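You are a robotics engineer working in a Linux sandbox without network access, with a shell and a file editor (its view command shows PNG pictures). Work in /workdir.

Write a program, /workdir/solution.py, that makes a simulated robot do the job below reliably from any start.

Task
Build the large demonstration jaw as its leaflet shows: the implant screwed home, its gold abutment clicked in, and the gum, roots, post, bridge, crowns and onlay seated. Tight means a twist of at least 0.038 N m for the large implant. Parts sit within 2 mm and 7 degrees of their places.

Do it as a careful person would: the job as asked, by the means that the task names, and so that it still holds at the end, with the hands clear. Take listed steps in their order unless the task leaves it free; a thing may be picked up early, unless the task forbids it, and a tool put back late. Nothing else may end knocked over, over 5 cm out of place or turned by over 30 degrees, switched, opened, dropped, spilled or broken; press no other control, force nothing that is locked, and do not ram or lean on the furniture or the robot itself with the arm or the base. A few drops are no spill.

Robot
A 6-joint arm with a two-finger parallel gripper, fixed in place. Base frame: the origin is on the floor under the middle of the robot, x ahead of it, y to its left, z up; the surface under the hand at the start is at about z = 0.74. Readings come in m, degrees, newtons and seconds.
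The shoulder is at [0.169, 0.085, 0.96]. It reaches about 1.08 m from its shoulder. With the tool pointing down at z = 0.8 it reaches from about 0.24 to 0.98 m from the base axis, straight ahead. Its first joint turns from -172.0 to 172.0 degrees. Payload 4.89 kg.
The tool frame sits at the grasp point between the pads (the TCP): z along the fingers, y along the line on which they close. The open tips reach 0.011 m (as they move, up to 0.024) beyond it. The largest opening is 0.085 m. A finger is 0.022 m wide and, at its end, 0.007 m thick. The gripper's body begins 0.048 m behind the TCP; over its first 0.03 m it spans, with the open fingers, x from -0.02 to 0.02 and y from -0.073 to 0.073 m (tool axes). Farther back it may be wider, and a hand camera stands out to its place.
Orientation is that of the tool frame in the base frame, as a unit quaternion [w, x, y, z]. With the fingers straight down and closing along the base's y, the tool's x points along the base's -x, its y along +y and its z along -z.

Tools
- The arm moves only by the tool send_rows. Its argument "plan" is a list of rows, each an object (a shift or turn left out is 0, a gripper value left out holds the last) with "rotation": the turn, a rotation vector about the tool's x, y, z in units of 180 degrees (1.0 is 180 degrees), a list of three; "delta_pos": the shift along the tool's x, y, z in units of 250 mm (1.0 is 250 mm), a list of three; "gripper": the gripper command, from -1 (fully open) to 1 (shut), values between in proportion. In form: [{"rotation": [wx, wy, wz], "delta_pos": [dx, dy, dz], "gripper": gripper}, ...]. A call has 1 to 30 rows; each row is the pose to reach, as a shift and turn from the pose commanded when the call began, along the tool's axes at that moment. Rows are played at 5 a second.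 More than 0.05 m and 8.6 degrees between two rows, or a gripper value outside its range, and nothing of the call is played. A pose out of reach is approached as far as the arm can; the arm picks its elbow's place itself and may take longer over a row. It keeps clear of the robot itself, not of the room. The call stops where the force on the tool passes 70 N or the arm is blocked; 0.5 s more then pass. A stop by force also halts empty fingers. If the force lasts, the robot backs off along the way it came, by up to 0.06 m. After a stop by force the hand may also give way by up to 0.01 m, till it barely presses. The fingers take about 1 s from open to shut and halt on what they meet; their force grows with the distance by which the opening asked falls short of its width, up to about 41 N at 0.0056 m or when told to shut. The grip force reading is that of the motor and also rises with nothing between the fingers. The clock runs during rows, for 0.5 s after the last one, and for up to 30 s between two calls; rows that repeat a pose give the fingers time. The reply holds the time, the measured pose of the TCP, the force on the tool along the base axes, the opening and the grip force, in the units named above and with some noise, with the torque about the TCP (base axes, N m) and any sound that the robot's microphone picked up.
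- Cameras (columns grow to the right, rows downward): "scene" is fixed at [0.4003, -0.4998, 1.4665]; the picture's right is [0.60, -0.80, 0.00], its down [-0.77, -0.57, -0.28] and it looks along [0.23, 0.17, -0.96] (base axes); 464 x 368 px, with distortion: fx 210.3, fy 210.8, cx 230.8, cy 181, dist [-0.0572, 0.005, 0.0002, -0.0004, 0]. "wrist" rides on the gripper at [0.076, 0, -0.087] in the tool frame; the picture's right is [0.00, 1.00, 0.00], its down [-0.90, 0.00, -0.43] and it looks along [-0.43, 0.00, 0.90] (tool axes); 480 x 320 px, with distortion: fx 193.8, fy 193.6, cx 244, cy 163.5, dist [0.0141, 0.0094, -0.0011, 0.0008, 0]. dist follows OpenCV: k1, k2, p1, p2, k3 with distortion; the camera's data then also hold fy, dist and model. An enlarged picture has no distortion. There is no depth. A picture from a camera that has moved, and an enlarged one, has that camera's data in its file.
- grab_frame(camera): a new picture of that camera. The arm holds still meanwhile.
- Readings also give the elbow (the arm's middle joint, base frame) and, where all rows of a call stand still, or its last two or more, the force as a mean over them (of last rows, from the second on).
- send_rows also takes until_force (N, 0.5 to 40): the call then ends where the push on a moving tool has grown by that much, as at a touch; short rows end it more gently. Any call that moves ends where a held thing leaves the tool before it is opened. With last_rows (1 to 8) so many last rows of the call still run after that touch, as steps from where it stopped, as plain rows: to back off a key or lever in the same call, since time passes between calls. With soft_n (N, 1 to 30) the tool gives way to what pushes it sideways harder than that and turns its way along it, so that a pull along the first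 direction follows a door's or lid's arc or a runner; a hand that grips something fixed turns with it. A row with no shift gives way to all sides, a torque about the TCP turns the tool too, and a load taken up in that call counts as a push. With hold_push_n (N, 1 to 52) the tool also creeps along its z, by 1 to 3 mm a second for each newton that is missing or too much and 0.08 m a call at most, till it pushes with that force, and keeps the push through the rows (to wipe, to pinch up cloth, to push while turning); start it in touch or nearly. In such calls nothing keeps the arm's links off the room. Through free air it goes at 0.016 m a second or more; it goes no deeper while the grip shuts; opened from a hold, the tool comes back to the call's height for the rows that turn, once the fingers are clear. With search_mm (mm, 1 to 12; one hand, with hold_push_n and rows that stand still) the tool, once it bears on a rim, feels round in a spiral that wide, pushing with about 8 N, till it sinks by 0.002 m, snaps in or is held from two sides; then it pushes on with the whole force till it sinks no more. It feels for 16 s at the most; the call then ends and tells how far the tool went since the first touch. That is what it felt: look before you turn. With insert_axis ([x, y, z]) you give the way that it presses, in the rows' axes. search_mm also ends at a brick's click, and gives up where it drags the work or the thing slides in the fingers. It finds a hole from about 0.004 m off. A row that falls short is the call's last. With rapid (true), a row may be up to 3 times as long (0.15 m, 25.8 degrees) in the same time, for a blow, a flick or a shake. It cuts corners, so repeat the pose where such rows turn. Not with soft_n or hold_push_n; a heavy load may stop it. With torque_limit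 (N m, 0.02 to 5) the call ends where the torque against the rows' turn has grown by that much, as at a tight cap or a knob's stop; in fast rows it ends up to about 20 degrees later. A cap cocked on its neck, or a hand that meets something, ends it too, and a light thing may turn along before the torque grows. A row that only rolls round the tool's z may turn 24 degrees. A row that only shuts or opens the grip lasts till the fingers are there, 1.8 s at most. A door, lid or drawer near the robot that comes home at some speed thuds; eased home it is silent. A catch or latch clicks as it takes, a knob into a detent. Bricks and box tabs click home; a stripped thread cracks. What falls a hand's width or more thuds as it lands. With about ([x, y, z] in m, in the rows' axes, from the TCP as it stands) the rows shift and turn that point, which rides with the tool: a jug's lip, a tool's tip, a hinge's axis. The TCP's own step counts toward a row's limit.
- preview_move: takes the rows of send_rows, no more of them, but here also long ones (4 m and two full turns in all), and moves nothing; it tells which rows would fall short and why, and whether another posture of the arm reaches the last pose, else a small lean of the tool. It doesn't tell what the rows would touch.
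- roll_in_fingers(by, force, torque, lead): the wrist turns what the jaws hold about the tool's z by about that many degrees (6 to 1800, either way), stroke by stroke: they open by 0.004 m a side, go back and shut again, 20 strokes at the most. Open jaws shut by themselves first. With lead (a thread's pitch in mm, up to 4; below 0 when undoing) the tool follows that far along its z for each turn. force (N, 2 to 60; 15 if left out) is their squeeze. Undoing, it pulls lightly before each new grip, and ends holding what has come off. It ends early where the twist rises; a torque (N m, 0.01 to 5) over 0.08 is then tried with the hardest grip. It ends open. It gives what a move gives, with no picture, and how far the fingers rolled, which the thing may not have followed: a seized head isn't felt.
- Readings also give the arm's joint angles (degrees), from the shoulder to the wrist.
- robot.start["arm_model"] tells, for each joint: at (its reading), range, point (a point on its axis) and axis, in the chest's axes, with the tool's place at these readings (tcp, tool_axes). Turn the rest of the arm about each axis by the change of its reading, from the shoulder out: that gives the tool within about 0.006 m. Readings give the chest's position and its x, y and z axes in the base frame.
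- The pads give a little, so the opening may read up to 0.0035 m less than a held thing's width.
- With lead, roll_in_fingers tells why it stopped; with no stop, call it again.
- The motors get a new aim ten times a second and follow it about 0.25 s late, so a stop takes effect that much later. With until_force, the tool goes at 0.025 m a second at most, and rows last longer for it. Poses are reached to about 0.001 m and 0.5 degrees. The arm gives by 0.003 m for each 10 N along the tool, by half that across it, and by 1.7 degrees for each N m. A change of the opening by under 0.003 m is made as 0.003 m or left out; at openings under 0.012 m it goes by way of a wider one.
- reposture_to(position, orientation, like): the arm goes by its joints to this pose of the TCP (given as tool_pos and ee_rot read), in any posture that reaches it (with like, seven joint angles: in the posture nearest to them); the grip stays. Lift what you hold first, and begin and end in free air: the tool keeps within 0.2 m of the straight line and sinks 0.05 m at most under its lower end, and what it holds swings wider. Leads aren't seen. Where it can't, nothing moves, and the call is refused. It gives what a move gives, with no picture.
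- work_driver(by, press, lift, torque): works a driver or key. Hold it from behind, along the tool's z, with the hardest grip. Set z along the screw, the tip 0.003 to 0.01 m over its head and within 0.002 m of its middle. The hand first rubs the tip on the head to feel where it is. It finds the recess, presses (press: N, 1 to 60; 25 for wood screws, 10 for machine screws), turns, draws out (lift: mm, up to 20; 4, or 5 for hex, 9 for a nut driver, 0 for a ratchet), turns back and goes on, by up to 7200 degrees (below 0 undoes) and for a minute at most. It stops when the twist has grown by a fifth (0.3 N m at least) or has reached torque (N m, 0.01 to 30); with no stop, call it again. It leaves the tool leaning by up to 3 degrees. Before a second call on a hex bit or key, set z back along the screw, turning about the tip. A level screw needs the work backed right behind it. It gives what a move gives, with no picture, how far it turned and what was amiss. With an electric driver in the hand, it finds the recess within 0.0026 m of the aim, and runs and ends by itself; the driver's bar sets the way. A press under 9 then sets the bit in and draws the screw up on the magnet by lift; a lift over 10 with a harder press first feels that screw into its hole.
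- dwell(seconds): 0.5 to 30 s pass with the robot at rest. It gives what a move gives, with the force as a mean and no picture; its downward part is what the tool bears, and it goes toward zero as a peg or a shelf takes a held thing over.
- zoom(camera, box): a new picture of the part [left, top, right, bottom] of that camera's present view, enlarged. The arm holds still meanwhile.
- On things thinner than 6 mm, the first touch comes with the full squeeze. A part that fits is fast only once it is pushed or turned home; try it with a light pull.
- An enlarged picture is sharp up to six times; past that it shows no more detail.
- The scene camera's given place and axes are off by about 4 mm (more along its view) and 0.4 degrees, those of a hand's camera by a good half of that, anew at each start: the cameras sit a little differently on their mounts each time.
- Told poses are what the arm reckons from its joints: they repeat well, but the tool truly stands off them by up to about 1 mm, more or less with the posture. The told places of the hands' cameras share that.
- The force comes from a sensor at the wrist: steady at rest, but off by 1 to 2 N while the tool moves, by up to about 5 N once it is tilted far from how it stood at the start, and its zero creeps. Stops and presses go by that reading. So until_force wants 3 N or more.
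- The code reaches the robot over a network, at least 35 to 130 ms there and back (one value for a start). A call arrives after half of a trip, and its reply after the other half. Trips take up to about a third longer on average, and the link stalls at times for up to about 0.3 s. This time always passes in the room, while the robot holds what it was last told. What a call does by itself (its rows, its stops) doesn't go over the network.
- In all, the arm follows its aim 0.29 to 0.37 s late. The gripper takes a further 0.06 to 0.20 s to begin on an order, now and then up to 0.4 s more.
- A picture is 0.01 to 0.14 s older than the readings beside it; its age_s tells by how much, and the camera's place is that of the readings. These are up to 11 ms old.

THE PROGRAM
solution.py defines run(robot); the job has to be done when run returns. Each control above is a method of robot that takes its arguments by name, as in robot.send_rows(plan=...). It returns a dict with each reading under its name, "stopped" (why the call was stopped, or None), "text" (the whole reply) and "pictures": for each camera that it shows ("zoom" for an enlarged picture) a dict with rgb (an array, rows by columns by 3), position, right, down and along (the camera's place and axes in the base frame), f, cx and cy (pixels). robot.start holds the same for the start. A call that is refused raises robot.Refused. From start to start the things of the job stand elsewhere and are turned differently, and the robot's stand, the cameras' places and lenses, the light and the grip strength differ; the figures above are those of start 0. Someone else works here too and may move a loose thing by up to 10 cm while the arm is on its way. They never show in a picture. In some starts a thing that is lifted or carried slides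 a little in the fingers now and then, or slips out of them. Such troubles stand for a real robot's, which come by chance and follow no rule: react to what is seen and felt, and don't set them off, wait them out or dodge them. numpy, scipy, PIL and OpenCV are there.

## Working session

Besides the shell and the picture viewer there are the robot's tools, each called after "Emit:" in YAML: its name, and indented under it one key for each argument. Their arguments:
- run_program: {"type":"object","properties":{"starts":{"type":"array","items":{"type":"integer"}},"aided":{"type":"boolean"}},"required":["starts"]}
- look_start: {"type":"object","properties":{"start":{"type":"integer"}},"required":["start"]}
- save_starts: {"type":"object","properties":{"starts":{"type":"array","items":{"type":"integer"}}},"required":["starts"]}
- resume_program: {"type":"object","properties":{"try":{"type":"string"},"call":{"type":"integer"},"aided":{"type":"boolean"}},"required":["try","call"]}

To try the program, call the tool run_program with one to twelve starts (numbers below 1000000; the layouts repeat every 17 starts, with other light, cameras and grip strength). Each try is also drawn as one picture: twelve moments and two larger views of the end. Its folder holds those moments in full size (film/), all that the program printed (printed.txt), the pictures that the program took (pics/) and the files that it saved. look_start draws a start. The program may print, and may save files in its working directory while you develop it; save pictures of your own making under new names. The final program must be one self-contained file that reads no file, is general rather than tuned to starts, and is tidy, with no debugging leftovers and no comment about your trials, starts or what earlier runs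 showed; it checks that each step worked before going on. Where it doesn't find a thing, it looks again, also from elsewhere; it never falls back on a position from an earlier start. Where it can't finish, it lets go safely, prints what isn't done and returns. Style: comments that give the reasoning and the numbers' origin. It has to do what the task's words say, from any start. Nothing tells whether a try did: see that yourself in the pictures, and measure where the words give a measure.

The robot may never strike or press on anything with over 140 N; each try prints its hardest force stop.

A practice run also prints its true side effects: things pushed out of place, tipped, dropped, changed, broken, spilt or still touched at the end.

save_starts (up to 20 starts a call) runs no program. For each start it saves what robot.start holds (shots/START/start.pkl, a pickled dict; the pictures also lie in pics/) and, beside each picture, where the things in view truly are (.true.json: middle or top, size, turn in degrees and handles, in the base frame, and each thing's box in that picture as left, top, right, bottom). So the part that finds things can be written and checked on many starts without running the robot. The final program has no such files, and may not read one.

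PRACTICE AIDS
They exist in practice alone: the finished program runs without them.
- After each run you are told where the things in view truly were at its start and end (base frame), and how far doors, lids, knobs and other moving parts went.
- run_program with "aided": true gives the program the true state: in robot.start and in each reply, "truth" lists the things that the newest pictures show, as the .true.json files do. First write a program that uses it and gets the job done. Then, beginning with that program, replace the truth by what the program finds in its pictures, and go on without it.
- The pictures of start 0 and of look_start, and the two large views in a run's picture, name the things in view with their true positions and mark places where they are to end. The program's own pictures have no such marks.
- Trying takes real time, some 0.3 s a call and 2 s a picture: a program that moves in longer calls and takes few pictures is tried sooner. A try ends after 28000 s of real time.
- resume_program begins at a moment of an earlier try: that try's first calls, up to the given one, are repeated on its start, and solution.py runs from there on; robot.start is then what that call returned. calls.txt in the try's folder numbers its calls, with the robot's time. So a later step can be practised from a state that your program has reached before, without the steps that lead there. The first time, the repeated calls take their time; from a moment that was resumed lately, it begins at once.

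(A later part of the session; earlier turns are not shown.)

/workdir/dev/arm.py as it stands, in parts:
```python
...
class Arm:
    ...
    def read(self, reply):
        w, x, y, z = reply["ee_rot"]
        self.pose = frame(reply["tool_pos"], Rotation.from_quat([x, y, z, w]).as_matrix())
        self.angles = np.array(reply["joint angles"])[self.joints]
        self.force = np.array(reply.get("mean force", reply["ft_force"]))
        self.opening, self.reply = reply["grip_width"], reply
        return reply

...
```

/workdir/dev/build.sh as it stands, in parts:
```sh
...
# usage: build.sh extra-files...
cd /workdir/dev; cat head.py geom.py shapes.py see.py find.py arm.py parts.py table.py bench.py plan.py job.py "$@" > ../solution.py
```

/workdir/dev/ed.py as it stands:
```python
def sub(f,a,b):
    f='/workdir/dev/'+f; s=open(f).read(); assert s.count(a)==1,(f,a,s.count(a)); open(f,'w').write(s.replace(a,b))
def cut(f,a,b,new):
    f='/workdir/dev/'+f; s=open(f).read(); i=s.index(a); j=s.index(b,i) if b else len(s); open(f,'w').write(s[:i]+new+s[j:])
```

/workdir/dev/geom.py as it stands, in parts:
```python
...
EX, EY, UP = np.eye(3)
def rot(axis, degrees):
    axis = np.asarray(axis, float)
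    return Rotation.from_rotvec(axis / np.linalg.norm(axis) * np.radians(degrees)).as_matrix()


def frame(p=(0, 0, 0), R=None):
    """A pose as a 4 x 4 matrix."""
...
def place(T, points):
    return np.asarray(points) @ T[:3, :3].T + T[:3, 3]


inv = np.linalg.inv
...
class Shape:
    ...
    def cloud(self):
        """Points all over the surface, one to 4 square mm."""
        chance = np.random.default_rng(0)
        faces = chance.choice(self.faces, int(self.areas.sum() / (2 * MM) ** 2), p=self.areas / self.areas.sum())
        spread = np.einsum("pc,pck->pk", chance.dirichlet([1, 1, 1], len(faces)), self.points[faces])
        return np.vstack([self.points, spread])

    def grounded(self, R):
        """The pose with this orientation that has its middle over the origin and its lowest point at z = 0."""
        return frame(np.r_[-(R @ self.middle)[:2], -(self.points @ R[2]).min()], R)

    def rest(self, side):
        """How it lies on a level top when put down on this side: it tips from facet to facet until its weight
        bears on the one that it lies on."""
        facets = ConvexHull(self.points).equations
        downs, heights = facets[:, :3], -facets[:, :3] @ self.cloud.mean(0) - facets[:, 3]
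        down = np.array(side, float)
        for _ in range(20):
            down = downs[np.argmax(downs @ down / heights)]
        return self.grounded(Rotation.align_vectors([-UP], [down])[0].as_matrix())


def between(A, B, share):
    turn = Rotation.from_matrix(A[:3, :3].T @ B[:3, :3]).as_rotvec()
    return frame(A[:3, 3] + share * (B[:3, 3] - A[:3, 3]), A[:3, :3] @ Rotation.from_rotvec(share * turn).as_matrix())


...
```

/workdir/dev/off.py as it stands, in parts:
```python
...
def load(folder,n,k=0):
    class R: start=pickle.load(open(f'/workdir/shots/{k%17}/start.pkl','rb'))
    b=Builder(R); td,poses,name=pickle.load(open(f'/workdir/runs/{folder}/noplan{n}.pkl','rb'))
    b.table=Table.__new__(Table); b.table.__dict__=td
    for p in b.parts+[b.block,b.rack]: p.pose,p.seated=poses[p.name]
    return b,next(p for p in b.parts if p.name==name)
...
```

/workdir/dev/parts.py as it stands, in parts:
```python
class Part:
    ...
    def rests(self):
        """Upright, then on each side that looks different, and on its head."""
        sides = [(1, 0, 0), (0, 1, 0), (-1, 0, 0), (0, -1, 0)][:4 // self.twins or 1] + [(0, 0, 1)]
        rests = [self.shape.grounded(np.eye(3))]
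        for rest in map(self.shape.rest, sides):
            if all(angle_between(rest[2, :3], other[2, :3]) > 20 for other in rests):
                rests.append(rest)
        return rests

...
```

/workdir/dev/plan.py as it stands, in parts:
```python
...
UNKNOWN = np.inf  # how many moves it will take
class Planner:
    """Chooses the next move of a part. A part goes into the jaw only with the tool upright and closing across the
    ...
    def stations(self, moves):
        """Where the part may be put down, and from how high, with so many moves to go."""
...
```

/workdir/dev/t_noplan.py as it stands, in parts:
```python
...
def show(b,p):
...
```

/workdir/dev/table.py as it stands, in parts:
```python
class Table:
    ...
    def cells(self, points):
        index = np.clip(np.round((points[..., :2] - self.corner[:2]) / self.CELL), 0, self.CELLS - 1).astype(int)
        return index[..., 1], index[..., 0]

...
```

```bash
cd /workdir/dev; cat plan.py job.py
```

```text
class Grasp(NamedTuple):
    tool: np.ndarray  # the tool's pose in the part's frame
    width: float  # of the part between the pads
    opening: float  # of the fingers on their way down


def grasps(part, pose, level):
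    """Ways to take hold of a part at this pose, the best first. The pads close along a level line on two opposite
    sides, and the tool may lean about that line."""
    axis, middle = pose[:3, 2], part.shape.middle
    standing, hold = abs(axis[2]) > 0.95, place(pose, [middle[0], middle[1], part.grip])
    if standing:
        turns = (0, 180, 90, 270) + ((30, 210, 150, 330, 60, 240, 120, 300) if part.twins == ROUND else ())
        lines = [(rot(axis, turn) @ pose[:3, 1], hold) for turn in turns]
    else:
        across = unit(np.cross(axis, UP))
        lines = [(side * across, point) for point in (hold, place(pose, middle)) for side in (1, -1)]
        if abs(axis[2]) < 0.15:  # end to end, where there is no room at its sides
            lines += [(np.cross(across, side * UP), place(pose, middle)) for side in (1, -1)]
    cloud = place(pose, part.shape.cloud)
    for lean, (y, hold), higher in product((0, 12, -12, 24, -24, 35, -35, 45, -45, 55, -55), lines, (0, 0.0015, 0.003)):
        if higher and hold[2] - level < 0.02:
            continue
        hold = hold + UP * higher  # out of the way of the rack's or the gum's top
        z = rot(y, lean) @ (-axis if axis[2] > 0.95 else -UP)
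        z = unit(z - y * (y @ z))
        R = np.c_[np.cross(y, z), y, z]
        # The pads' lowest corner goes this far under the hold, but stays 2 mm over the table. The hold then lies
        # in the middle of the level line across the pad, whose half width is 11 mm.
        sin, cos = abs(R[2, 0]) + 1e-9, -R[2, 2]
        depth = min((part.depth if standing else 0.006) * cos + 0.011 * sin, hold[2] - level - 0.002)
        if depth < 0.0022:
            continue
        aside = max(0.0, 0.011 - depth / (2 * sin))
        tips = hold + R @ [aside * np.sign(R[2, 0]), 0, (depth - (0.011 - aside) * sin) / cos]
        yield from closings(pose, cloud, tips, R)


def rough_grasps(part, pose, level):
    """Any pinch that will do to carry a part out of a tight place: the pads touch it on their faces, at points that
    are opposite to within 10 degrees or, failing that, within the 20 that their friction safely holds."""
    cloud, middle = place(pose, part.shape.cloud), place(pose, part.shape.middle)
    low, high = max(cloud[:, 2].min(), level), cloud[:, 2].max()
    asides = sorted(np.arange(-5, 6) * part.shape.radius / 6, key=abs)
    heights = sorted(np.linspace(low + 0.002, high - 0.005, 5), key=lambda z: abs(z - middle[2] + 0.006))
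    for skew, lean, aside, heading in product((0.18, 0.36), (0, 20, -20), asides, range(0, 360, 15)):
        R = rot(UP, heading) @ DOWN @ rot(EY, lean)
        for height in heights:
            tips = np.r_[middle[:2] + aside * unit(R[:2, 0]), height + 0.011 * abs(R[2, 0])]
            x, y, z = ((cloud - tips) @ R).T
            gripped, faces = (np.abs(x) < 0.011) & (z < 0), (np.abs(x) < 0.009) & (z < -0.0015)
            if faces.any() and np.ptp(y[gripped]) > 0.008:
                a, b = [np.c_[x, z][faces & (side * y > (side * y[gripped]).max() - 0.0005)] for side in (1, -1)]
                if len(a) and len(b) and cKDTree(a).query(b)[0].min() < skew * np.ptp(y[gripped]):
                    yield from closings(pose, cloud, tips, R)


def closings(pose, cloud, tips, R):
    """The grasps with the fingertips here, centred on what lies between them: with room to spare, or with little."""
    x, y, z = ((cloud - tips) @ R).T
    gripped = y[(np.abs(x) < 0.011) & (z < 0)]
    centre, width = (gripped.max() + gripped.min()) / 2, np.ptp(gripped)
    passed = 2 * np.abs(y[(np.abs(x) < 0.014) & (z < 0.002)] - centre).max()
    tool = inv(pose) @ frame(tips + R @ [0, centre, -tip_reach(width)], R) if passed < OPEN else None
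    return [Grasp(tool, width, passed + spare) for spare in (0.013, 0.007) if passed + spare < OPEN]


UNKNOWN = np.inf  # how many moves it will take


class Planner:
    """Chooses the next move of a part. A part goes into the jaw only with the tool upright and closing across the
    jaw, where the fingers pass its neighbours. If it can't be taken so, it is first stood in the rack or put
    on a free spot of the table; at worst, it is just carried there as it lies."""

    def __init__(self, bench, part, margin):
        self.arm, self.table, self.part, self.rack = bench.arm, bench.table, part, bench.rack.pose
        self.block = bench.block.pose
        self.floor = self.table.floor(bench.bodies(part), margin)
        self.room = self.table.distances((self.floor > self.table.level + MM) | ~self.table.top)
        # Spots near the block are best; the flat card at the table's end is a last resort.
        spots = self.table.peaks(np.minimum(self.room, 0.07 + self.room / 100), 0.04, 0)
        self.spots = sorted((spot for spot in spots if 0.4 < np.linalg.norm(spot[:2]) < 0.88), key=lambda spot:
                            np.linalg.norm(spot - self.block[:3, 3]) + 0.3 * self.table.card[self.table.cells(spot)])

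    def rise_needed(self, pose, grasp):
        """How far over this pose the part must stay for the hand to keep 1.2 mm clear; infinite out of reach."""
        T = pose @ grasp.tool
        if abs(T[2, 1]) > 0.32 or T[2, 2] > -0.55:
            return np.inf
        hand = hand_cloud(round(grasp.width / MM), round(grasp.opening / MM))
        rise = 0.0012 - self.table.gap(self.floor, place(T, hand))
        if rise > 0.02:
            return np.inf
        angles = self.arm.solve(shifted(T, UP * 0.06))
        if angles is None or self.table.gap(self.floor, self.arm.links(angles)) < 0.07:
            return np.inf
        return max(rise, 0.0)

    def seat_for(self, grasp):
        """The seat, turned as this grasp needs it, or None."""
        for seat in self.part.twins_of(self.block @ self.part.seat):
            T = seat @ grasp.tool
            if T[2, 2] < -0.999 and abs(T[:3, 1] @ self.block[:3, 1]) > 0.999:
                if self.arm.solve(shifted(T, UP * 0.06)) is not None:
                    return seat
        return None

    def stations(self, moves):
        """Where the part may be put down, and from how high, with so many moves to go."""
        part, slots = self.part, []
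        if moves == 2 and part.slot is not None and self.rack is not None:
            slot = self.rack @ part.slot
            if self.floor[self.table.cells(slot[:3, 3])] < self.rack[2, 3] + RACK.high[2] + 0.002:
                slots = [(pose, part.drop) for pose in part.twins_of(slot, 2)]
        rests = {2: [] if slots else part.rests[:1], 3: part.rests[1:],
                 UNKNOWN: [part.shape.grounded(self.block[:3, :3].T @ part.pose[:3, :3])]}[moves]
        poses = (frame(spot, self.block[:3, :3] @ rot(UP, heading)) @ rest
                 for spot in self.spots for rest in rests for heading in (0, 180, 90, 270, 45, 135, 225, 315))
        free = (pose for pose in poses if self.room[self.table.cells(place(pose, part.shape.points))].min() > 0.012)
        return slots + [(pose, 0.001) for pose in islice(free, 32 * len(rests))]

    def move(self, pose, moves):
        """The first (grasp, target, rise) of a way to the seat in so many moves, or None."""
        stations, dead = self.stations(moves) if moves > 1 else [], set()
        for grasp in (rough_grasps if moves == UNKNOWN else grasps)(self.part, pose, self.table.level):
            if moves == 1:
                seat = self.seat_for(grasp)
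                if seat is not None and (pose is self.part.pose and self.part.near(seat) or self.rise_needed(pose, grasp) == 0):
                    return grasp, seat, 0.0
            elif self.rise_needed(pose, grasp) == 0:
                for number, (station, drop) in enumerate(stations):
                    rise = np.inf if number in dead else self.rise_needed(station, grasp)
                    if rise <= drop:
                        if moves == UNKNOWN or self.move(station, moves - 1):
                            return grasp, station, rise
                        dead.add(number)
        return None


def next_move(bench, part, aside=False):
    """Few moves are better than many, but a margin (in cells of 2 mm) is better than none, and it grows
    each time that the fingers have met something. Also returns whether the target is the seat."""
    for moves, margin in ((1, 2), (1, 1), (2, 2), (1, 0), (2, 1), (3, 2), (3, 1),
                          (UNKNOWN, 1), (2, 0), (3, 0), (UNKNOWN, 0)):
        move = not (aside and moves == 1) and Planner(bench, part, margin + part.bumps).move(part.pose, moves)
        if move:
            return *move, moves == 1
    return None


class Builder(Bench):
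    """Takes the parts to their seats, one after the other."""

    def __init__(self, robot):
        super().__init__(robot)
        self.implant, self.abutment = self.parts[0], self.parts[7]

    def build(self):
        # Those of the last four that were set before a neighbour are looked at once more.
        for part in self.parts + self.parts[-4:-1]:
            self.install(part)

    def install(self, part):
        """Look at the part and move it, until it is seen to sit in its place."""
        part.seated, stale, troubles = False, False, 0
        for _ in range(16):
            try:
                if stale or part.pose is None:
                    self.survey()
                    stale = False
                if part.pose is None:
                    part.not_at = []
                    raise Trouble("it was not found")
                self.inspect(part)
                if part.brought and not self.in_place(part) and part.near(self.seat_of(part)):
                    self.glance(self.block)  # it may have shifted as the part went in
                if self.in_place(part):
                    part.seated = True
                    return
                self.advance(part)
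            except (Trouble, self.robot.Refused) as trouble:
                print(f"{part.name}: {trouble}")
                self.let_go()
                stale, troubles = True, troubles + 1
                if troubles == 7:
                    break
        raise Trouble(f"the {part.name} could not be seated")

    def in_place(self, part):
        """A little inside the 2 mm and 7 degrees that are allowed."""
        shift, angle = part.off(self.seat_of(part))
        return part.fast and np.linalg.norm(shift) < 0.0018 and angle < 6

    def neighbours(self, part, within):
        """The loose parts so near to this one as seen from above, the nearest first."""
        tree = cKDTree(place(part.pose, part.shape.cloud)[:, :2])
        gaps = [(tree.query(place(other.pose, other.shape.cloud)[::3, :2])[0].min(), other) for other in self.parts
                if other.pose is not None and other not in (part, self.gum)
                and not other.seated and not self.in_rack(other, other.pose)]
        return [other for gap, other in sorted(gaps, key=first) if gap < within]

    def advance(self, wanted):
        """One move towards the seat: of the part itself, or else of a loose one that lies on it or is in the way of
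        the fingers, or in the way of such a one."""
        queue = (wanted is self.gum and self.neighbours(wanted, 0.003)) or [wanted]
        for part in queue:
            if part is not wanted:
                self.inspect(part)
            move = next_move(self, part, aside=part is not wanted)
            if move:
                break
            queue += [other for other in self.neighbours(part, 0.045) if other not in queue]
        else:
            wanted.lose()
            raise Trouble("there is no way to take hold of it")
        grasp, target, rise, final = move
        self.take_hold(part, grasp)
        if final:
            self.seat(part, target)
        else:
            self.lift()
            self.put(target, rise)

    # The hand's steps

    def descend(self, T):
        """Feel the way down to T, the last 60 mm straight down. Returns whether something was met first."""
        above = shifted(T, UP * np.clip(self.arm.aim[2, 3] - T[2, 3], 0, 0.06))
        return self.arm.feel(above) or self.arm.feel(T)

    def take_hold(self, part, grasp):
        self.go(self.over(part.pose @ grasp.tool, grasp.opening), grasp.opening)
        self.glance(part)
        T = part.pose @ grasp.tool
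        if self.descend(T) and np.linalg.norm((self.arm.pose - T)[:3, 3]) > 0.0015:
            part.bumps += 1
            raise Trouble(f"the fingers met something beside the {part.name}")
        self.arm.set_opening(0)
        # The pads give by up to 3.5 mm.
        if not -0.0045 < self.arm.opening - grasp.width < 0.0015:
            self.arm.set_opening(grasp.opening)
            raise Trouble(f"the fingers did not close on the {part.name}")
        part.guessed, part.not_at, part.bumps = False, [], 0
        # The pads centre it between them; along them it stays where it was.
        self.held, self.grip = part, shifted(inv(grasp.tool), (inv(self.arm.pose) @ T)[:3, 3] * [1, 0, 1])

    def lift(self):
        """Straight up out of a hole, and on into free air."""
        free = self.over(self.arm.aim)
        stuck = self.arm.feel(shifted(self.arm.aim, UP * min(free[2, 3] - self.arm.aim[2, 3], 0.06)), 5)
        self.check_hold()
        if stuck:
            self.release()
            raise Trouble("it is stuck")
        self.arm.follow([free])

    def check_hold(self):
        """Every part is over 10 mm wide."""
        if self.arm.opening < 0.006:
            self.held.pose = self.held = None
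            raise Trouble("it slipped out of the fingers")

    def measure_grip(self):
        """How the part sits in the fingers. It may have slid along the pads, or turned about the line between them."""
        self.check_hold()
        view = self.eye.take_of(self.held.shape, self.arm.pose @ self.grip)
        pose = self.arm.pose @ self.grip
        spreads = {(0.7, 0.3, 0.4, 0.5, 2, 0.7): 0, (0.5, 0.3, 4, 0.5, 2, 0.7): 0.03, (3, 0.3, 4, 0.5, 12, 0.7): 0.12}
        _, found = refit(self.held.shape, pose, [view], (), spreads, axes=self.arm.pose[:3, :3])
        self.grip = inv(self.arm.pose) @ self.held.like(found, pose)

    def bring(self, target, bar):
        """Carry the part over its target, and measure it and the block or rack afresh. Returns the target as it
        then is. The gum would hide the block, so the look is from 70 mm beside it."""
        if bar is not None:
            aside = target[:3, 1] * (0.07 if self.held is self.gum else 0)
            self.go(self.over(shifted(target, aside) @ inv(self.grip)))
            on_bar = inv(bar.pose) @ target
            self.glance(bar)
            target = bar.pose @ on_bar
        if bar is None or self.held is self.gum:
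            self.go(self.over(target @ inv(self.grip)))
        self.measure_grip()
        return target

    def height_over(self, target):
        return (self.arm.pose @ self.grip - target)[2, 3]

    def lower(self, target, short, slack=0.002):
        """Lower the part until it bears, or to so far short of the target. Returns whether it got there. If it lands
        on a rim it is tried beside that, in steps of the holes' play; feeling round under load would drag the light
        block or rack along."""
        for x, y in ((0, 0), (1.3, 0), (-1.3, 0), (0, 1.3), (0, -1.3), (2.6, 0), (-2.6, 0)):
            T = shifted(target, UP * (short or -0.002)) @ inv(self.grip) @ frame([x * MM, y * MM, 0])
            self.descend(T)
            if self.height_over(target) > short + slack:
                self.arm.feel(T, 9)
            self.check_hold()
            if self.height_over(target) <= short + slack:
                return True
            self.arm.line(shifted(self.arm.aim, UP * 0.005))
        return False

    def release(self):
        part, self.held = self.held, None
        part.pose = self.arm.pose @ self.grip
        self.arm.set_opening(min(self.arm.opening + 0.01, OPEN))
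        self.rise()

    def put(self, target, rise=0.0):
        """Stand the part in the rack or on the table."""
        part = self.held
        rack = self.rack if self.in_rack(part, target) else None
        target = self.bring(target, rack)
        if not self.lower(target, rise, 0.003):
            raise Trouble(f"the {part.name} could not be put down")
        if rack:
            self.sight(rack)  # nothing is let go over a hole that has gone
        self.release()
        part.pose = target

    def in_rack(self, part, pose):
        if part.slot is None or self.rack.pose is None:
            return False
        return np.linalg.norm((self.rack.pose @ part.slot - pose)[:3, 3]) < 0.008

    def seat(self, part, target):
        if not (part.catch and part.near(target)):
            self.lift()
            for _ in range(3):
                target = self.bring(target, self.block)
                part.brought = True
                # A root is let go a little early: the fingertips stay 1.5 mm over the gum.
                tips = place(target @ inv(self.grip), UP * tip_reach(self.arm.opening))[2]
                short = max(0, self.gum.pose[2, 3] + GUM.high[2] + 0.0015 - tips) if self.gum.seated else 0
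                if self.lower(target, short, 0.002 + part.catch):
                    self.sight(self.block)
                    break
                self.lift()
            else:
                raise Trouble("it did not go in")
        if part is self.implant:
            self.screw()
        if part is self.abutment:
            self.click(target)
        part.fast = True
        self.release()
        part.pose = target

    def screw(self):
        """The thread has three turns of 2 mm. Rolling lets go a few degrees short of the stop, so the hand then
        turns on until the twist is 0.07 N m, well over the 0.038 asked for, and 6 degrees more. That can't strip
        the thread: the pads slip first."""
        for degrees in (1200, 200, 200, 200):
            reply = self.arm.read(self.robot.roll_in_fingers(by=degrees, lead=2, torque=0.06, force=35))
            self.arm.aim = self.arm.pose
            if reply["stopped"]:
                self.arm.follow([self.arm.aim @ frame(R=rot(UP, min(0, 120 - self.arm.angles[5])))])
                self.arm.set_opening(0)
                if self.arm.play([self.arm.aim @ frame(R=rot(UP, turn)) for turn in range(1, 31)], torque_limit=0.07):
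                    self.arm.play([self.arm.aim @ frame(R=rot(UP, turn)) for turn in (2, 4, 6, 6)])
                    return
        self.release()
        raise Trouble("it did not become tight")

    def click(self, target):
        """Push ever harder until the snap is heard; it lies only 1 mm higher before. The arm gives by 0.3 mm a newton,
        so it aims that much deeper. No push fit takes over 45 N, so after the last push it is home if it is down."""
        for force in (12, 20, 28, 36, 44, 52):
            if force <= 40:
                deeper = shifted(target, -UP * (0.006 + force * 0.0003))
                self.arm.line(deeper @ inv(self.grip), step=0.004, rest=1, until_force=force)
            else:
                self.arm.play([self.arm.aim] * 15, hold_push_n=force)
            heard = "snap" in self.arm.reply["text"]
            self.arm.relax()
            if heard:
                return
        if self.height_over(target) > 0.0003:
            self.release()
            raise Trouble("it did not click in")

    def let_go(self):
        """Leave the hand empty and in free air. What it holds goes back where it came from."""
        part = self.held
        try:
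            if part is not None:
                self.check_hold()
                self.lift()
                self.put(part.pose)
        except (Trouble, self.robot.Refused):
            if self.held is not None:
                self.release()
        if self.table is not None:
            self.rise()

    def retire(self):
        """With open fingers to 0.1 m over the work."""
        self.let_go()
        self.go(shifted(self.arm.aim, 0.1 * UP - 0.05 * outward(self.arm.aim[:3, 3])), OPEN)


def run(robot):
    builder = Builder(robot)
    try:
        builder.build()
        print("The jaw is built.")
    except (Trouble, robot.Refused) as trouble:
        print(f"Stopped: {trouble}. Not done:", ", ".join(part.name for part in builder.parts if not part.seated))
    try:
        builder.retire()
    except (Trouble, robot.Refused) as trouble:
        print(f"The hand could not be drawn back: {trouble}")
```

```bash
cd /workdir/dev; cat dbg.py; cat t_noplan.py; cat rep.sh; cat ed.py
```

```text
# ---- development logging ----
import pickle, time, traceback
np.set_printoptions(precision=1, suppress=True, linewidth=200)
NAMES={'implant':'large implant','gum':'gum strip','canine root':'hollow canine root','post':'core post','abutment':'implant abutment','bridge':'large bridge','pointed crown':'large pointed crown','implant crown':'large implant crown','onlay':'molar onlay','block':'demonstration jaw block','rack':'root rack'}
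class D: truth={}; calls=0; n=0; b=None; ctx=''; t=0
class Proxy:
    def __init__(s,r): s.r=r; s.start=r.start; s.Refused=r.Refused; s.note(r.start)
    def note(s,r):
        for t in r.get('truth') or []:
            o=D.truth.get(t['name'])
            if o and np.linalg.norm(np.subtract(o['centre'],t['centre']))>.012 and not (D.b and D.b.held and NAMES.get(D.b.held.name,D.b.held.name)==t['name']) and t['name']!=getattr(D,'last',None): print('   ## MOVED',t['name'],np.subtract(t['centre'],o['centre'])*1000,'tilt',t.get('tilt'),'call',D.calls)
            D.truth[t['name']]=t
    def __getattr__(s,n):
        def f(**k):
            r=getattr(s.r,n)(**k); D.calls+=1; s.note(r); D.t=r.get('time_s',D.t)
            if 'tool_pos' in r: D.file.write('%d %s %s %s %s F %s M %s w %.1f %s\n'%(D.calls,n,len(k.get('plan',[])),{a:b for a,b in k.items() if a!='plan'},np.array(r['tool_pos'])*1000,r['ft_force'],r['moment'],r['grip_width']*1000,(r['stopped'] or '')[:40]))
            h=[l for l in r['text'].split('\n') if l.startswith('heard')]
            if h or (r['stopped'] and 'until_force' not in k) or 'search_mm' in k: print('   ##',D.calls,n,r['stopped'],h,[l for l in r['text'].split('\n') if 'search' in l or 'felt' in l or 'first touch' in l])
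            if D.b and D.b.held: D.last=NAMES.get(D.b.held.name,D.b.held.name)
            return r
        return f
def rv(T): return np.degrees(Rotation.from_matrix(T[:3,:3]).as_rotvec())
def vs_truth(p,pose):
    t=D.truth.get(NAMES.get(p.name,p.name))
    if not t: return ''
    return 'err %s yaw %.0f tilt %s/%.0f'%((place(pose,p.shape.middle)-t['centre'])*1000,wrap(yaw_of(pose)-t['yaw']),t.get('tilt'),angle_between(pose[:3,2],UP))
_refit=refit
def refit(shape,pose,views,others,spreads,**o):
    poses=[fit(shape,pose,views,others,s,**o) for s in spreads]; sc=[support(shape,T,views,others) for T in poses]
    D.scores.append('/'.join('%.0f'%(100*x) for x in sc)); D.views=views; D.others=others
    r=_refit(shape,pose,views,others,spreads,**o); D.fits.append((shape,r[1],r[0])); return r
def dump(tag,name):
    if not D.fits: return
    shape,pose,_=max(D.fits,key=lambda f:f[2]); ims=[]
    for v in D.views:
        im=np.uint8(np.clip(v.rgb[...,::-1]*1.3,0,255)).copy()
        for u in outline(shape,pose,v,D.others,110)[1]: cv2.circle(im,tuple((u*8).astype(int)),7,(255,255,0),-1,cv2.LINE_AA,3)
        ims.append(im)
    D.n+=1; cv2.imwrite('v%03d_%s_%s.jpg'%(D.n,tag,name.replace(' ','_')),np.hstack(ims))
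    D.log.append((D.n,tag,name,[(cv2.imencode('.png',v.rgb)[1],v.told,v.pose,v.f,v.centre,v.blockers[0][1],D.b.arm.opening) for v in D.views],pose,{p.name:(p.pose,p.seated) for p in D.b.parts+[D.b.block,D.b.rack]},dict(D.truth)))
def hook(name,after):
    old=getattr(Builder,name)
    def new(s,*a,**k):
        D.scores=[]; D.fits=[]; before=(s.grip,a[0].pose if a and isinstance(a[0],Part) else None,s.held); r=None
        try: r=old(s,*a,**k); return r
        finally:
            try: after(s,before,r,*a)
            except Exception: traceback.print_exc()
    setattr(Builder,name,new)
def a_inspect(s,b,r,p):
    if p.pose is None: print(' inspect',p.name,D.scores,'LOST')
    else:
        sh,an=p.off(s.seat_of(p)); print(' inspect',p.name,D.scores,'seat %s %.1f'%(sh*1000,an) if np.linalg.norm(sh)<.02 else place(inv(s.block.pose),p.middle)*1000,vs_truth(p,p.pose),'call',D.calls)
    dump('inspect',p.name)
def a_glance(s,b,r,p):
    print('  glance',p.name,D.scores,(place(p.pose,p.shape.middle)-place(b[1],p.shape.middle))*1000,'%.2f'%angle_of(inv(p.pose)@b[1])); dump('glance',p.name)
def a_sight(s,b,r,p):
    if s.held and s.arm.pose[2,3]-s.over(s.arm.pose)[2,3]<-.021 or r is None: print('  sight',p.name,D.scores,r is not None and (place(r,p.shape.middle)-p.middle)*1000); dump('sight',p.name)
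def a_grip(s,b,r):
    if s.held: print('  in hand',D.scores,(place(s.grip,s.held.shape.middle)-place(b[0],s.held.shape.middle))*1000,rv(s.grip@inv(b[0])),vs_truth(s.held,s.arm.pose@s.grip)); dump('held',s.held.name)
def a_hold(s,b,r,p,g): print('  hold %.1f of %.1f lean %.0f'%(s.arm.opening*1000,g.width*1000,angle_between(s.arm.pose[:3,2],-UP)),'call',D.calls)
def a_lower(s,b,r,t,short,*a): print('  lower',r,place(inv(t),(s.arm.pose@s.grip)[:3,3])*1000,'short %.1f'%(short*1000),s.arm.force,'call',D.calls)
def a_survey(s,b,r):
    print('survey',D.calls,'mount',s.eye.mount[:3,3]*1000,[(p.name,'MISSING' if p.pose is None else vs_truth(p,p.pose)) for p in s.parts+[s.block,s.rack] if p.pose is None or (NAMES.get(p.name,p.name) in D.truth and np.linalg.norm((p.middle-D.truth[NAMES.get(p.name,p.name)]['centre'])[:2])>.006)])
def a_install(s,b,r,p):
    print('==',p.name,p.seated,'call',D.calls,'t %.0f'%D.t,'real %.0f'%(time.time()-D.t0))
def a_click(s,b,r,t): print('   click %.1f'%(s.height_over(t)*1000))
for n,f in dict(inspect=a_inspect,glance=a_glance,sight=a_sight,measure_grip=a_grip,take_hold=a_hold,lower=a_lower,survey=a_survey,install=a_install,click=a_click).items(): hook(n,f)
_next=next_move
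def next_move(b,p,aside=False):
    t0=time.process_time(); m=_next(b,p,aside)
    if not m or not m[3]:
        print('  plan',p.name,m and (place(inv(b.block.pose),m[1][:3,3])*1000,'%.0f'%angle_between(m[1][:3,2],UP)),'%.0fs'%(time.process_time()-t0))
        t=copy(b.table); t.views=t.masks=None; D.k=getattr(D,'k',0)+1
        if not m: pickle.dump((t.__dict__,{q.name:(q.pose,q.seated) for q in b.parts+[b.block,b.rack]},p.name),open('noplan%d.pkl'%D.k,'wb'))
    return m
_init=Builder.__init__
def init(s,robot): _init(s,robot); D.b=s
Builder.__init__=init
def summary():
    T=D.truth; b=T.get(NAMES['block'])
    if b:
        B=frame([*b['centre'][:2],.7405],rot(UP,b['yaw']))
        for p in D.b.parts:
            t=T.get(NAMES.get(p.name,p.name))
            if t: print('END',p.name,(place(inv(B),t['centre'])-place(p.seat,p.shape.middle))*1000,wrap(t['yaw']-b['yaw']),t['tilt'])
_run=run
def run(robot):
    D.t0=time.time(); D.file=open('replies.txt','w',buffering=1); D.log=[]; D.truth={}; D.calls=D.n=0; D.b=None
    try: _run(Proxy(robot))
    except Exception: traceback.print_exc(); print(traceback.format_exc())
    summary()
    pickle.dump(D.log,open('log.pkl','wb'))
    print(' '*3000)
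exec(open('/workdir/dev/off.py').read())
def show(b,p):
    s=''; t0=time.time()
    for i in range(4):
        m=next_move(b,p)
        if not m: s+=' NOPLAN'; break
        g,target,rise,final=m; A,Z=p.pose@g.tool,target@g.tool
        s+=' [lean %.0f>%.0f w%.0f o%.0f r%.0f at %s %s]'%(angle_between(A[:3,2],-UP),angle_between(Z[:3,2],-UP),g.width*1000,g.opening*1000,rise*1000,np.round(place(g.tool,[0,0,tip_reach(g.width)])*1000),'seat' if final else np.round(place(inv(b.block.pose),target[:3,3])*1000))
        p.pose=target
        if final: break
    print('   ',p.name,s,'%.1fs'%(time.time()-t0))
if __name__=='__main__':
  for a in sys.argv[1:]:
    f,n=a.split(':'); show(*load(f,int(n),int(f.split('start')[1])))
#!/bin/bash
# short report of runs/NNN_*
for d in /workdir/runs/$1_*; do echo "--- $(basename $d) $(grep -c . $d/calls.txt) calls $(grep '^==' $d/printed.txt | tail -1)"; grep -E "^ *## |^[a-zA-Z]|Error|False|LOST" $d/printed.txt | grep -v -E "^END|twist at the wrist|torque grew|^==|^survey [0-9]+ mount \[[^]]*\] \[\]|heard: snap" | cut -c1-${2:-200} | head -${3:-14}; done
def sub(f,a,b):
    f='/workdir/dev/'+f; s=open(f).read(); assert s.count(a)==1,(f,a,s.count(a)); open(f,'w').write(s.replace(a,b))
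def cut(f,a,b,new):
    f='/workdir/dev/'+f; s=open(f).read(); i=s.index(a); j=s.index(b,i) if b else len(s); open(f,'w').write(s[:i]+new+s[j:])
```

```bash
cd /workdir/dev; cat off.py; cat t_plan.py; cat t_inspect.py; nproc; ls ../runs | tail -15; cat ../runs/026_start28/printed.txt | cut -c1-200 | grep -n -E "plan|canine|survey" | head -50
```

```text
import pickle,sys,time
for f in ('head','geom','shapes','see','find','arm','parts','table','bench','plan','job'): exec(open(f'/workdir/dev/{f}.py').read())
np.set_printoptions(precision=2,suppress=True,linewidth=200)
NAMES={'implant':'large implant','gum':'gum strip','canine root':'hollow canine root','post':'core post','abutment':'implant abutment','bridge':'large bridge','pointed crown':'large pointed crown','implant crown':'large implant crown','onlay':'molar onlay','block':'demonstration jaw block','rack':'root rack'}
def survey(k):
    L=pickle.load(open(f'/workdir/data/survey{k}.pkl','rb'))
    if k<17: return [View(p) for p,_ in L['views']],L['truth'],View(L['scene'])
    V=[View(p,told,np.eye(4),[(hand_shape(round(o/MM)),tool)]) for p,told,tool,o in L['views']]
    global CAL; CAL=V[L['n']:]
    return V[:L['n']],L['truth'],View(L['scene'])
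def tpose(t,z=.7405): return frame([t['centre'][0],t['centre'][1],z],rot(UP,t['yaw']))
def sheet(ims,cols,out='/workdir/m1.png'):
    ims=list(ims)
    while len(ims)%cols: ims.append(ims[0]*0)
    cv2.imwrite(out,np.vstack([np.hstack(ims[r:r+cols]) for r in range(0,len(ims),cols)])[...,::-1])
def setup(k):
    V,T,S=survey(k); B=tpose(T[NAMES['block']])
    if k>=17:
        W=facing(V,B[:3,3]+UP*.03)+CAL; B=fit(BLOCK,B,W,(),(10,10,8,.01,.01,10),(6,4,3),count=300); B[2,3]=.7405; B,mount=fit(BLOCK,B,W,(),LEVEL,(6,4)+REACHES,mount=np.eye(4),count=300)
        print('  cal',(B[:2,3]-T[NAMES['block']]['centre'][:2])*1000,mount[:3,3]*1000,'%.2f'%angle_of(mount),['%.2f'%support(BLOCK,B,[v]) for v in W])
        for v in V: v.set_mount(mount)
    bodies=[(BLOCK,B)]+[(s,fit(s,tpose(T[NAMES[n]],B[2,3]),V,spread=LEVEL)) for s,n in ((RACK,'rack'),(GUM,'gum'))]
    return V,T,B,bodies

def overlay(shape,pose,v,others=(),size=110,out=220):
    c=v.project(place(pose,shape.middle))[0]; k=out/size
    im=cv2.warpAffine(np.uint8(np.clip(v.rgb*1.4,0,255)),np.array([[k,0,out/2-k*c[0]],[0,k,out/2-k*c[1]]]),(out,out),flags=cv2.INTER_CUBIC)
    for u in outline(shape,pose,v,others,70)[1]: cv2.circle(im,tuple((((u-c)*k+out/2)*8).astype(int)),7,(0,255,255),-1,cv2.LINE_AA,3)
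    return im

def load(folder,n,k=0):
    class R: start=pickle.load(open(f'/workdir/shots/{k%17}/start.pkl','rb'))
    b=Builder(R); td,poses,name=pickle.load(open(f'/workdir/runs/{folder}/noplan{n}.pkl','rb'))
    b.table=Table.__new__(Table); b.table.__dict__=td
    for p in b.parts+[b.block,b.rack]: p.pose,p.seated=poses[p.name]
    return b,next(p for p in b.parts if p.name==name)
def logged(folder,n):
    L=pickle.load(open(f'/workdir/runs/{folder}/log.pkl','rb'))
    _,tag,name,vs,pose,poses,truth=next(l for l in L if l[0]==n); V=[]
    for png,told,vp,f,c,tool,o in vs:
        V.append(View({'rgb':cv2.imdecode(png,1),'f':f,'cx':c[0],'cy':c[1]},told,inv(told)@vp,[(hand_shape(round(o/MM)),tool)]))
    return name,V,pose,poses,truth
exec(open('/workdir/dev/off.py').read())
def bench(k):
    class R: start=pickle.load(open(f'/workdir/shots/{k%17}/start.pkl','rb'))
    b=Bench(R); V,T,B,bodies=setup(k); b.table=Table(V,B); t0=time.time()
    ok=[b.locate(bar,V,B[:3,3]) for bar in (b.block,b.rack,b.gum)]
    b.find_parts(V); b.table.forget(b.bodies())
    out=[]
    for p in [b.block,b.rack]+b.parts:
        t=T.get(NAMES.get(p.name,p.name))
        if p.pose is None: out.append(p.name+' MISSING')
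        elif t:
            d=np.linalg.norm((p.middle-t['centre'])[:2])*1000
            if d>6: out.append(p.name+' off %.0f'%d)
    print('start',k,'%.0fs'%(time.time()-t0),out)
    return b,T
if __name__=='__main__':
  for k in map(int,sys.argv[1:]):
    b,T=bench(k); pickle.dump({p.name:p.pose for p in [b.block,b.rack]+b.parts},open(f'/tmp/poses{k}.pkl','wb'))
    for p in b.parts:
        if p.pose is None: continue
        s=''; t0=time.time()
        for i in range(4):
            m=next_move(b,p)
            if not m: s+=' NOPLAN'; break
            g,target,rise,final=m; A,Z=p.pose@g.tool,target@g.tool
            s+=' [lean %.0f>%.0f w%.0f o%.0f r%.0f %s]'%(angle_between(A[:3,2],-UP),angle_between(Z[:3,2],-UP),g.width*1000,g.opening*1000,rise*1000,'seat' if final else np.round(place(inv(b.block.pose),target[:3,3])*1000))
            p.pose=target
            if final: break
        if i or 'NOPL' in s or time.time()-t0>2: print('   ',p.name,s,'%.1fs'%(time.time()-t0))
exec(open('/workdir/dev/off.py').read())
def offline(folder,n):
    name,V,pose,poses,truth=logged(folder,n)
    class R: start=pickle.load(open(f'/workdir/shots/0/start.pkl','rb'))
    b=Builder(R)
    for p in b.parts+[b.block,b.rack]: p.pose,p.seated=poses[p.name]
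    class T: level=b.block.pose[2,3]
    b.table=T; p=next(p for p in b.parts if p.name==name); p.pose=pose; b.close_views=lambda part:V; t0=time.time()
    try: b.inspect(p)
    except Trouble as e: print(e); p.pose=pose
    t=truth.get(NAMES.get(name,name)); O=b.screens(p)
    print(folder,n,name,'%.2f -> %.2f'%(support(p.shape,pose,V,O),support(*p.body,V,O)),'tilt %.0f/%s'%(angle_between(p.pose[:3,2],UP),t['tilt']),(p.middle-t['centre'])*1000,'%.0fs'%(time.time()-t0))
    ims=[]
    for v in V:
        im=np.uint8(np.clip(v.rgb*1.3,0,255)).copy()
        for u in outline(*p.body,v,O,130)[1]: cv2.circle(im,tuple((u*8).astype(int)),7,(0,255,255),-1,cv2.LINE_AA,3)
        ims.append(im)
    return ims
if __name__=='__main__':
    ims=[]
    for a in sys.argv[1:]:
        f,n=a.split(':'); ims+=offline(f,int(n))
    sheet(ims,3)
2
025_start5
025_start7
025_start8
026_start10
026_start13
026_start14
026_start15
026_start16
026_start24
026_start26
026_start27
026_start28
026_start29
026_start30
026_start9
2:survey 50 mount [-1.1  1.2 -2.4] []
3: inspect implant ['75/75'] [ 125.4 -149.1    7.1] err [-0.6  0.3  0.4] yaw 98 tilt 84/84 call 57
4:  plan implant (array([-87. , -87.9,   7.9]), '0') 0s
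5:  glance implant ['70'] [ 0.3 -0.2 -0. ] 0.23
11: inspect implant ['88/88'] [-86.4 -87.3  29.4] err [ 0.3 -0.4  0.7] yaw 146 tilt 0/0 call 79
12:  glance implant ['89'] [-0.3 -0.1 -0. ] 0.05
20: inspect implant ['82/82'] seat [-0.2 -0.2  0.2] 0.6 err [-0.4 -0.8  0. ] yaw 147 tilt 0/1 call 107
21:== implant True call 107 t 268 real 479
23: inspect canine root ['85/91'] [  2.2 137.4  11.2] err [-0.  -0.4  0.5] yaw -4 tilt 99/99 call 119
24:  plan canine root None 0s
26:  plan pointed crown (array([138.1,  84.2,  -0. ]), '0') 0s
32: inspect canine root ['87/87'] [  2.3 137.5  11.5] err [ 0.1 -0.5  0.8] yaw -3 tilt 99/99 call 152
33:  plan canine root None 1s
35:survey 190 mount [-1.1  1.2 -2.4] []
37: inspect canine root ['88/91'] [  2.  137.7  11.2] err [ 0.3 -0.2  0.5] yaw 32 tilt 99/98 call 202
38:  plan canine root (array([ -52.8, -160.8,    3.5]), '83') 2s
39:  glance canine root ['94'] [-0.2 -0.4  0. ] 0.09
51: inspect canine root ['79/81'] [ -28.6 -160.     5.9] err [ 0.1 -1.   0.2] yaw -4 tilt 82/82 call 252
52:  plan canine root (array([-133.6,  -89.3,    5. ]), '0') 0s
53:  glance canine root ['87'] [0.1 0.1 0. ] 0.05
59: inspect canine root ['91/91'] [-133.1  -87.3   28.2] err [ 0.6 -0.5  0.5] yaw -0 tilt 1/0 call 274
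60:  glance canine root ['92'] [ 0.1  0.1 -0. ] 0.16
66: inspect canine root ['85/85'] seat [-0.2  0.4 -0.1] 0.2 err [ 0.5 -0.8  0.2] yaw -0 tilt 0/0 call 295
67:== canine root True call 295 t 570 real 717
132: inspect implant crown ['87/87', '71/70'] [-103.9 -173.3   13.5] err [ 0.2 -0.6  0.8] yaw 0 tilt 0/0 call 495
133:  glance implant crown ['95'] [0.4 0.3 0. ] 0.23
139: inspect implant crown ['87/86', '66/64'] seat [0.5 0.1 1.6] 0.5 err [-0.5 -1.   0.8] yaw 1 tilt 0/0 call 518
140:== implant crown True call 518 t 894 real 957
154: inspect implant crown ['89/89', '66/67'] seat [0.4 0.1 2.1] 0.5 err [-0.3 -0.8  1.3] yaw 0 tilt 0/0 call 563
156:  glance implant crown ['90'] [ 0.1  0.  -0. ] 0.41
162: inspect implant crown ['89/89', '67/68'] seat [0.  0.  1.8] 0.7 err [-0.5 -0.6  1.1] yaw -1 tilt 0/0 call 586
164:  glance implant crown ['91'] [0.3 0.1 0. ] 0.29
170: inspect implant crown ['90/90', '66/66'] seat [0.5 0.2 1.7] 0.4 err [ 0.  -1.1  0.9] yaw 0 tilt 0/0 call 609
171:== implant crown True call 609 t 998 real 1052
173:END implant [-1.1  0.2 -0. ] -147.0 0
175:END canine root [-1.  -0.2 -0.5] 0.0 0
183:END implant crown [-1.1 -0.   0.5] 0.0 0
```

```bash
cd /workdir/dev; export OMP_NUM_THREADS=1 OPENBLAS_NUM_THREADS=1; ls ../runs/026_start28/*.pkl ../runs/026_start27/*.pkl; cat > /tmp/t1.py <<'E'
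import sys; sys.argv=['x']
exec(open('/workdir/dev/t_noplan.py').read().split("if __name__")[0])
b,p=load('026_start28',4,28)
print(p.name, p.pose, place(inv(b.block.pose),p.middle)*1000)
for q in b.parts+[b.block,b.rack]:
    print(q.name, None if q.pose is None else (place(inv(b.block.pose),q.middle)*1000, q.seated))
P=Planner(b,p,1)
print(len(P.spots),[np.round(place(inv(b.block.pose),s)*1000) for s in P.spots])
print(len(P.stations(2)),len(P.stations(3)))
im=cv2.applyColorMap(np.uint8(np.clip((P.floor-b.table.level)*2500,0,255)),cv2.COLORMAP_JET)
for s in P.spots: cv2.circle(im,tuple(int(i) for i in b.table.cells(s)[::-1]),3,(255,255,255),-1)
cv2.circle(im,tuple(int(i) for i in b.table.cells(p.middle)[::-1]),3,(255,0,255),-1)
cv2.imwrite('/workdir/m1.png',im[::-1])
show(b,p)
E
python3 /tmp/t1.py
```

```text
../runs/026_start27/log.pkl
../runs/026_start27/noplan4.pkl
../runs/026_start27/noplan5.pkl
../runs/026_start28/log.pkl
../runs/026_start28/noplan2.pkl
../runs/026_start28/noplan4.pkl
canine root [[-0.21 -0.45  0.87  0.71]
 [ 0.06  0.88  0.47 -0.43]
 [-0.98  0.15 -0.15  0.76]
 [ 0.    0.    0.    1.  ]] [  2.28 137.48  11.53]
implant (array([-46.1 ,  -0.17,  45.75]), True)
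gum (array([-22.91,  99.25,   4.9 ]), False)
canine root (array([  2.28, 137.48,  11.53]), False)
premolar root (array([  70.53, -182.14,   29.39]), False)
molar root (array([-223.3 ,   -4.14,   29.28]), False)
drilled molar (array([-171.49,   -7.08,   29.32]), False)
post (array([-181.07,  -90.91,   35.4 ]), False)
abutment (array([  7.07, -85.31,  38.78]), False)
bridge (array([-207.91,   67.28,   12.01]), False)
pointed crown (array([138.03,  83.16,  15.4 ]), False)
implant crown (array([-104.29, -173.8 ,   12.76]), False)
onlay (array([100.97, -82.76,  38.31]), False)
block (array([ 0.  ,  0.  , 29.55]), False)
rack (array([-63.4 , -87.08,  17.8 ]), False)
29 [array([ 10., 166.,   0.]), array([ -38., -165.,   -0.]), array([-44., 167.,   0.]), array([-106.,  165.,    0.]), array([ 138., -161.,   -0.]), array([-170.,  156.,    0.]), array([-172., -172.,    0.]), array([-240.,  152.,    0.]), array([-292.,   -5.,    0.]), array([-262., -173.,    0.]), array([-331.,  -64.,    0.]), array([-376., -175.,    0.]), array([-360.,  235.,    0.]), array([-428., -190.,    0.]), array([-419.,  216.,    0.]), array([-489.,  198.,    0.]), array([-411.,  -54.,    0.]), array([-481.,   18.,    0.]), array([-481.,  -52.,    0.]), array([-500.,   88.,    0.]), array([-549.,   37.,    0.]), array([-549.,  -33.,    0.]), array([-528., -179.,    0.]), array([-549., -111.,    0.]), array([-618.,  -13.,    0.]), array([-614.,  -83.,    0.]), array([-618.,   57.,    0.]), array([-615.,  127.,    0.]), array([-615., -153.,    0.])]
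2 96
    canine root  [lean 0>0 w20 o33 r0 at [ 1. -0. 23.] [  4. 144.  15.]] [lean 0>0 w20 o33 r0 at [ 6. -1. 24.] [  4. 144.  15.]] [lean 0>0 w20 o33 r0 at [ 6. -1. 24.] [  4. 144.  15.]] [lean 0>0 w20 o33 r0 at [ 6. -1. 24.] [  4. 144.  15.]] 8.0s
```

```bash
cd /workdir/dev; export OMP_NUM_THREADS=1 OPENBLAS_NUM_THREADS=1; cat > /tmp/e.py <<'E'
exec(open('/workdir/dev/ed.py').read())
cut('geom.py','    def rest(self, side):','\n\ndef between','''    def settled(self, R):
        """How it comes to lie on a level top when put down turned so: it tips from facet to facet until its weight
        bears on the one that it lies on."""
        facets = ConvexHull(self.points).equations
        downs, heights = facets[:, :3], -facets[:, :3] @ self.cloud.mean(0) - facets[:, 3]
        down = -R[2]
        for _ in range(20):
            down = downs[np.argmax(downs @ down / heights)]
        return self.grounded(Rotation.align_vectors([-UP], [R @ down])[0].as_matrix() @ R)
''')
sub('parts.py','''        sides = [(1, 0, 0), (0, 1, 0), (-1, 0, 0), (0, -1, 0)][:4 // self.twins or 1] + [(0, 0, 1)]
        rests = [self.shape.grounded(np.eye(3))]
        for rest in map(self.shape.rest, sides):
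''','''        sides = [rot(axis, 90) for axis in (EY, -EX, -EY, EX)][:4 // self.twins or 1] + [rot(EX, 180)]
        rests = [self.shape.grounded(np.eye(3))]
        for rest in map(self.shape.settled, sides):
''')
sub('plan.py','''                        if moves == UNKNOWN or self.move(station, moves - 1):
''','''                        if self.leads_on(station, moves):
''')
sub('plan.py','''    def move(self, pose, moves):
''','''    def leads_on(self, station, moves):
        if moves != UNKNOWN:
            return self.move(station, moves - 1)
        spot = np.r_[place(station, self.part.shape.middle)[:2], self.table.level]
        pose = frame(spot) @ self.part.shape.settled(station[:3, :3])
        return any(self.move(pose, count) for count in (1, 2, 3))

    def move(self, pose, moves):
''')
E
python3 /tmp/e.py
cat > t_rests.py <<'E'
exec(open('/workdir/dev/t_noplan.py').read().split("if __name__")[0])
b,_=load('026_start28',4,28)
for i in map(int,sys.argv[1:]):
    p=b.parts[i]; keep=p.pose
    for rest in p.rests:
        for h in (10,100,200,290):
            p.pose=b.block.pose@frame([-.038,-.165,0],rot(UP,h))@rest
            print('up',np.round(rest[2,:3],2),h,end='')
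            show(b,p)
    p.pose=keep
E
(python3 t_rests.py 0 2 3 4 5 6 7 > /tmp/r1.txt &  python3 t_rests.py 8 9 10 11 1 > /tmp/r2.txt; wait); sed -E 's/ at \[[^]]*\]//g; s/ r0//g' /tmp/r1.txt /tmp/r2.txt | cut -c1-190 | awk 'NR%4==1 || /NOPLAN/ || !/seat/'
```

```text
Still running in the background as job /tmp/bash_jobs.1000/7cf971c733ac (pid 7074).
```

```bash
sleep 120; sed -E 's/ at \[[^]]*\]//g; s/ r0//g' /tmp/r1.txt /tmp/r2.txt | cut -c1-190 | awk 'NR%4==1 || /NOPLAN/ || !/seat/'
```

```text
(no output)
```

```bash
cd /workdir; grep -n -B3 -A6 "slipped\|left the" runs/026_start26/printed.txt runs/026_start27/printed.txt | cut -c1-220 | head -60; grep -n -i -B3 -A2 "left\|slip" runs/026_start26/replies.txt runs/026_start27/replies.txt | cut -c1-220 | head -40
```

```text
runs/026_start26/printed.txt-85- inspect bridge ['70/73', '27/24'] [-171.2    8.    12.7] err [ 0.3  0.3 -0.3] yaw -1 tilt 0/0 call 306
runs/026_start26/printed.txt-86-  glance bridge ['80'] [-0.   0.1  0. ] 0.03
runs/026_start26/printed.txt-87-  hold 31.0 of 31.2 lean 0 call 312
runs/026_start26/printed.txt:88:bridge: it slipped out of the fingers
runs/026_start26/printed.txt-89-survey 351 mount [-1.5  0.9  3.4] []
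runs/026_start26/printed.txt-90- inspect bridge ['72/70', '24/24'] [-173.9    9.2   12.7] err [ 0.4 -0.1 -0.3] yaw -1 tilt 0/0 call 358
runs/026_start26/printed.txt-91-  glance bridge ['80'] [ 0.2 -0.1 -0. ] 0.11
runs/026_start26/printed.txt-92-  hold 31.0 of 31.2 lean 0 call 364
runs/026_start26/printed.txt-93-  glance block ['62'] [-0.1  0.1  0. ] 0.08
runs/026_start26/printed.txt-94-  in hand ['70/70/70'] [-0.1 -0.   0.1] [-0.   0.8  0.1] err [ 1.1  0.4 -1.2] yaw -0 tilt 0/1
--
runs/026_start27/printed.txt-117-  plan implant crown (array([25.6, 95.1, -0. ]), '0') 0s
runs/026_start27/printed.txt-118-  glance implant crown ['85'] [-0.3  0.1 -0. ] 0.47
runs/026_start27/printed.txt-119-  hold 26.8 of 27.2 lean 12 call 436
runs/026_start27/printed.txt:120:   ## 439 send_rows stopped in row 24: the held thing left the tool; the commanded pose is now the measured one [] []
runs/026_start27/printed.txt:121:implant crown: the arm was stopped on its way (stopped in row 24: the held thing left the tool; the commanded pose is now the measured one)
runs/026_start27/printed.txt-122-survey 476 mount [ 1.6 -0.1 -2.7] []
runs/026_start27/printed.txt-123- inspect implant crown ['38/40', '46/47', '41/41', '40/44'] [91.1 55.1 10. ] err [ 1.7 -0.6 -2.6] yaw 174 tilt 94/131 call 483
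runs/026_start27/printed.txt-124-  plan implant crown None 7s
runs/026_start27/printed.txt-125-implant crown: there is no way to take hold of it
runs/026_start27/printed.txt-126-survey 520 mount [ 1.6 -0.1 -2.7] [('implant crown', 'err [-156.2  215.2   33.4] yaw -20 tilt 94/131')]
runs/026_start27/printed.txt-127- inspect implant crown ['25/25', '23/26', '33/33', '30/32'] LOST
runs/026_start26/replies.txt-189-310 send_rows 3 {'until_force': 4} [ 663.8 -216.2  827.7] F [0.5, -1.1, 0.6] M [0.17, 0.06, 0.01] w 44.6 
runs/026_start26/replies.txt-190-311 send_rows 16 {'until_force': 4} [ 663.4 -215.7  767.9] F [-0.1, -0.6, 0.3] M [0.07, -0.03, 0.01] w 44.6 
runs/026_start26/replies.txt-191-312 send_rows 3 {} [ 663.4 -215.6  768.2] F [0.1, -0.9, 0.7] M [0.14, -0.01, 0.01] w 31.0 
runs/026_start26/replies.txt:192:313 send_rows 16 {'until_force': 5} [ 663.2 -215.4  809.5] F [0.0, -0.8, 0.3] M [0.11, 0.0, -0.02] w 0.0 stopped in row 11: the held thing left t
runs/026_start26/replies.txt-193-314 send_rows 6 {'until_force': 5} [ 663.2 -215.5  827.7] F [0.7, -1.1, 0.3] M [0.15, 0.08, 0.0] w 0.0 
runs/026_start26/replies.txt-194-315 send_rows 2 {} [ 663.1 -215.4  847.7] F [0.6, -1.5, 0.4] M [0.21, 0.08, 0.01] w 0.0 
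--
runs/026_start27/replies.txt-262-436 send_rows 3 {} [ 709.1 -658.6  767.6] F [1.3, 0.3, -0.1] M [-0.06, 0.16, -0.01] w 26.8 
runs/026_start27/replies.txt-263-437 send_rows 17 {'until_force': 5} [ 708.9 -658.8  827. ] F [0.8, 0.4, -0.9] M [-0.07, 0.08, -0.03] w 26.8 
runs/026_start27/replies.txt-264-438 send_rows 2 {} [ 708.8 -658.9  839.3] F [1.1, -0.2, -0.6] M [0.01, 0.12, -0.02] w 26.8 
runs/026_start27/replies.txt:265:439 send_rows 30 {} [ 706.4 -556.5  842.7] F [1.1, -0.1, -0.5] M [0.0, 0.15, -0.02] w 0.0 stopped in row 24: the held thing left t
runs/026_start27/replies.txt-266-440 send_rows 2 {} [ 706.3 -556.4  863. ] F [0.7, -0.4, -0.9] M [0.03, 0.09, -0.02] w 0.0 
runs/026_start27/replies.txt-267-441 send_rows 16 {} [ 429.   -60.  1038.7] F [0.9, 0.3, -0.4] M [-0.04, 0.12, 0.0] w 85.3 
```

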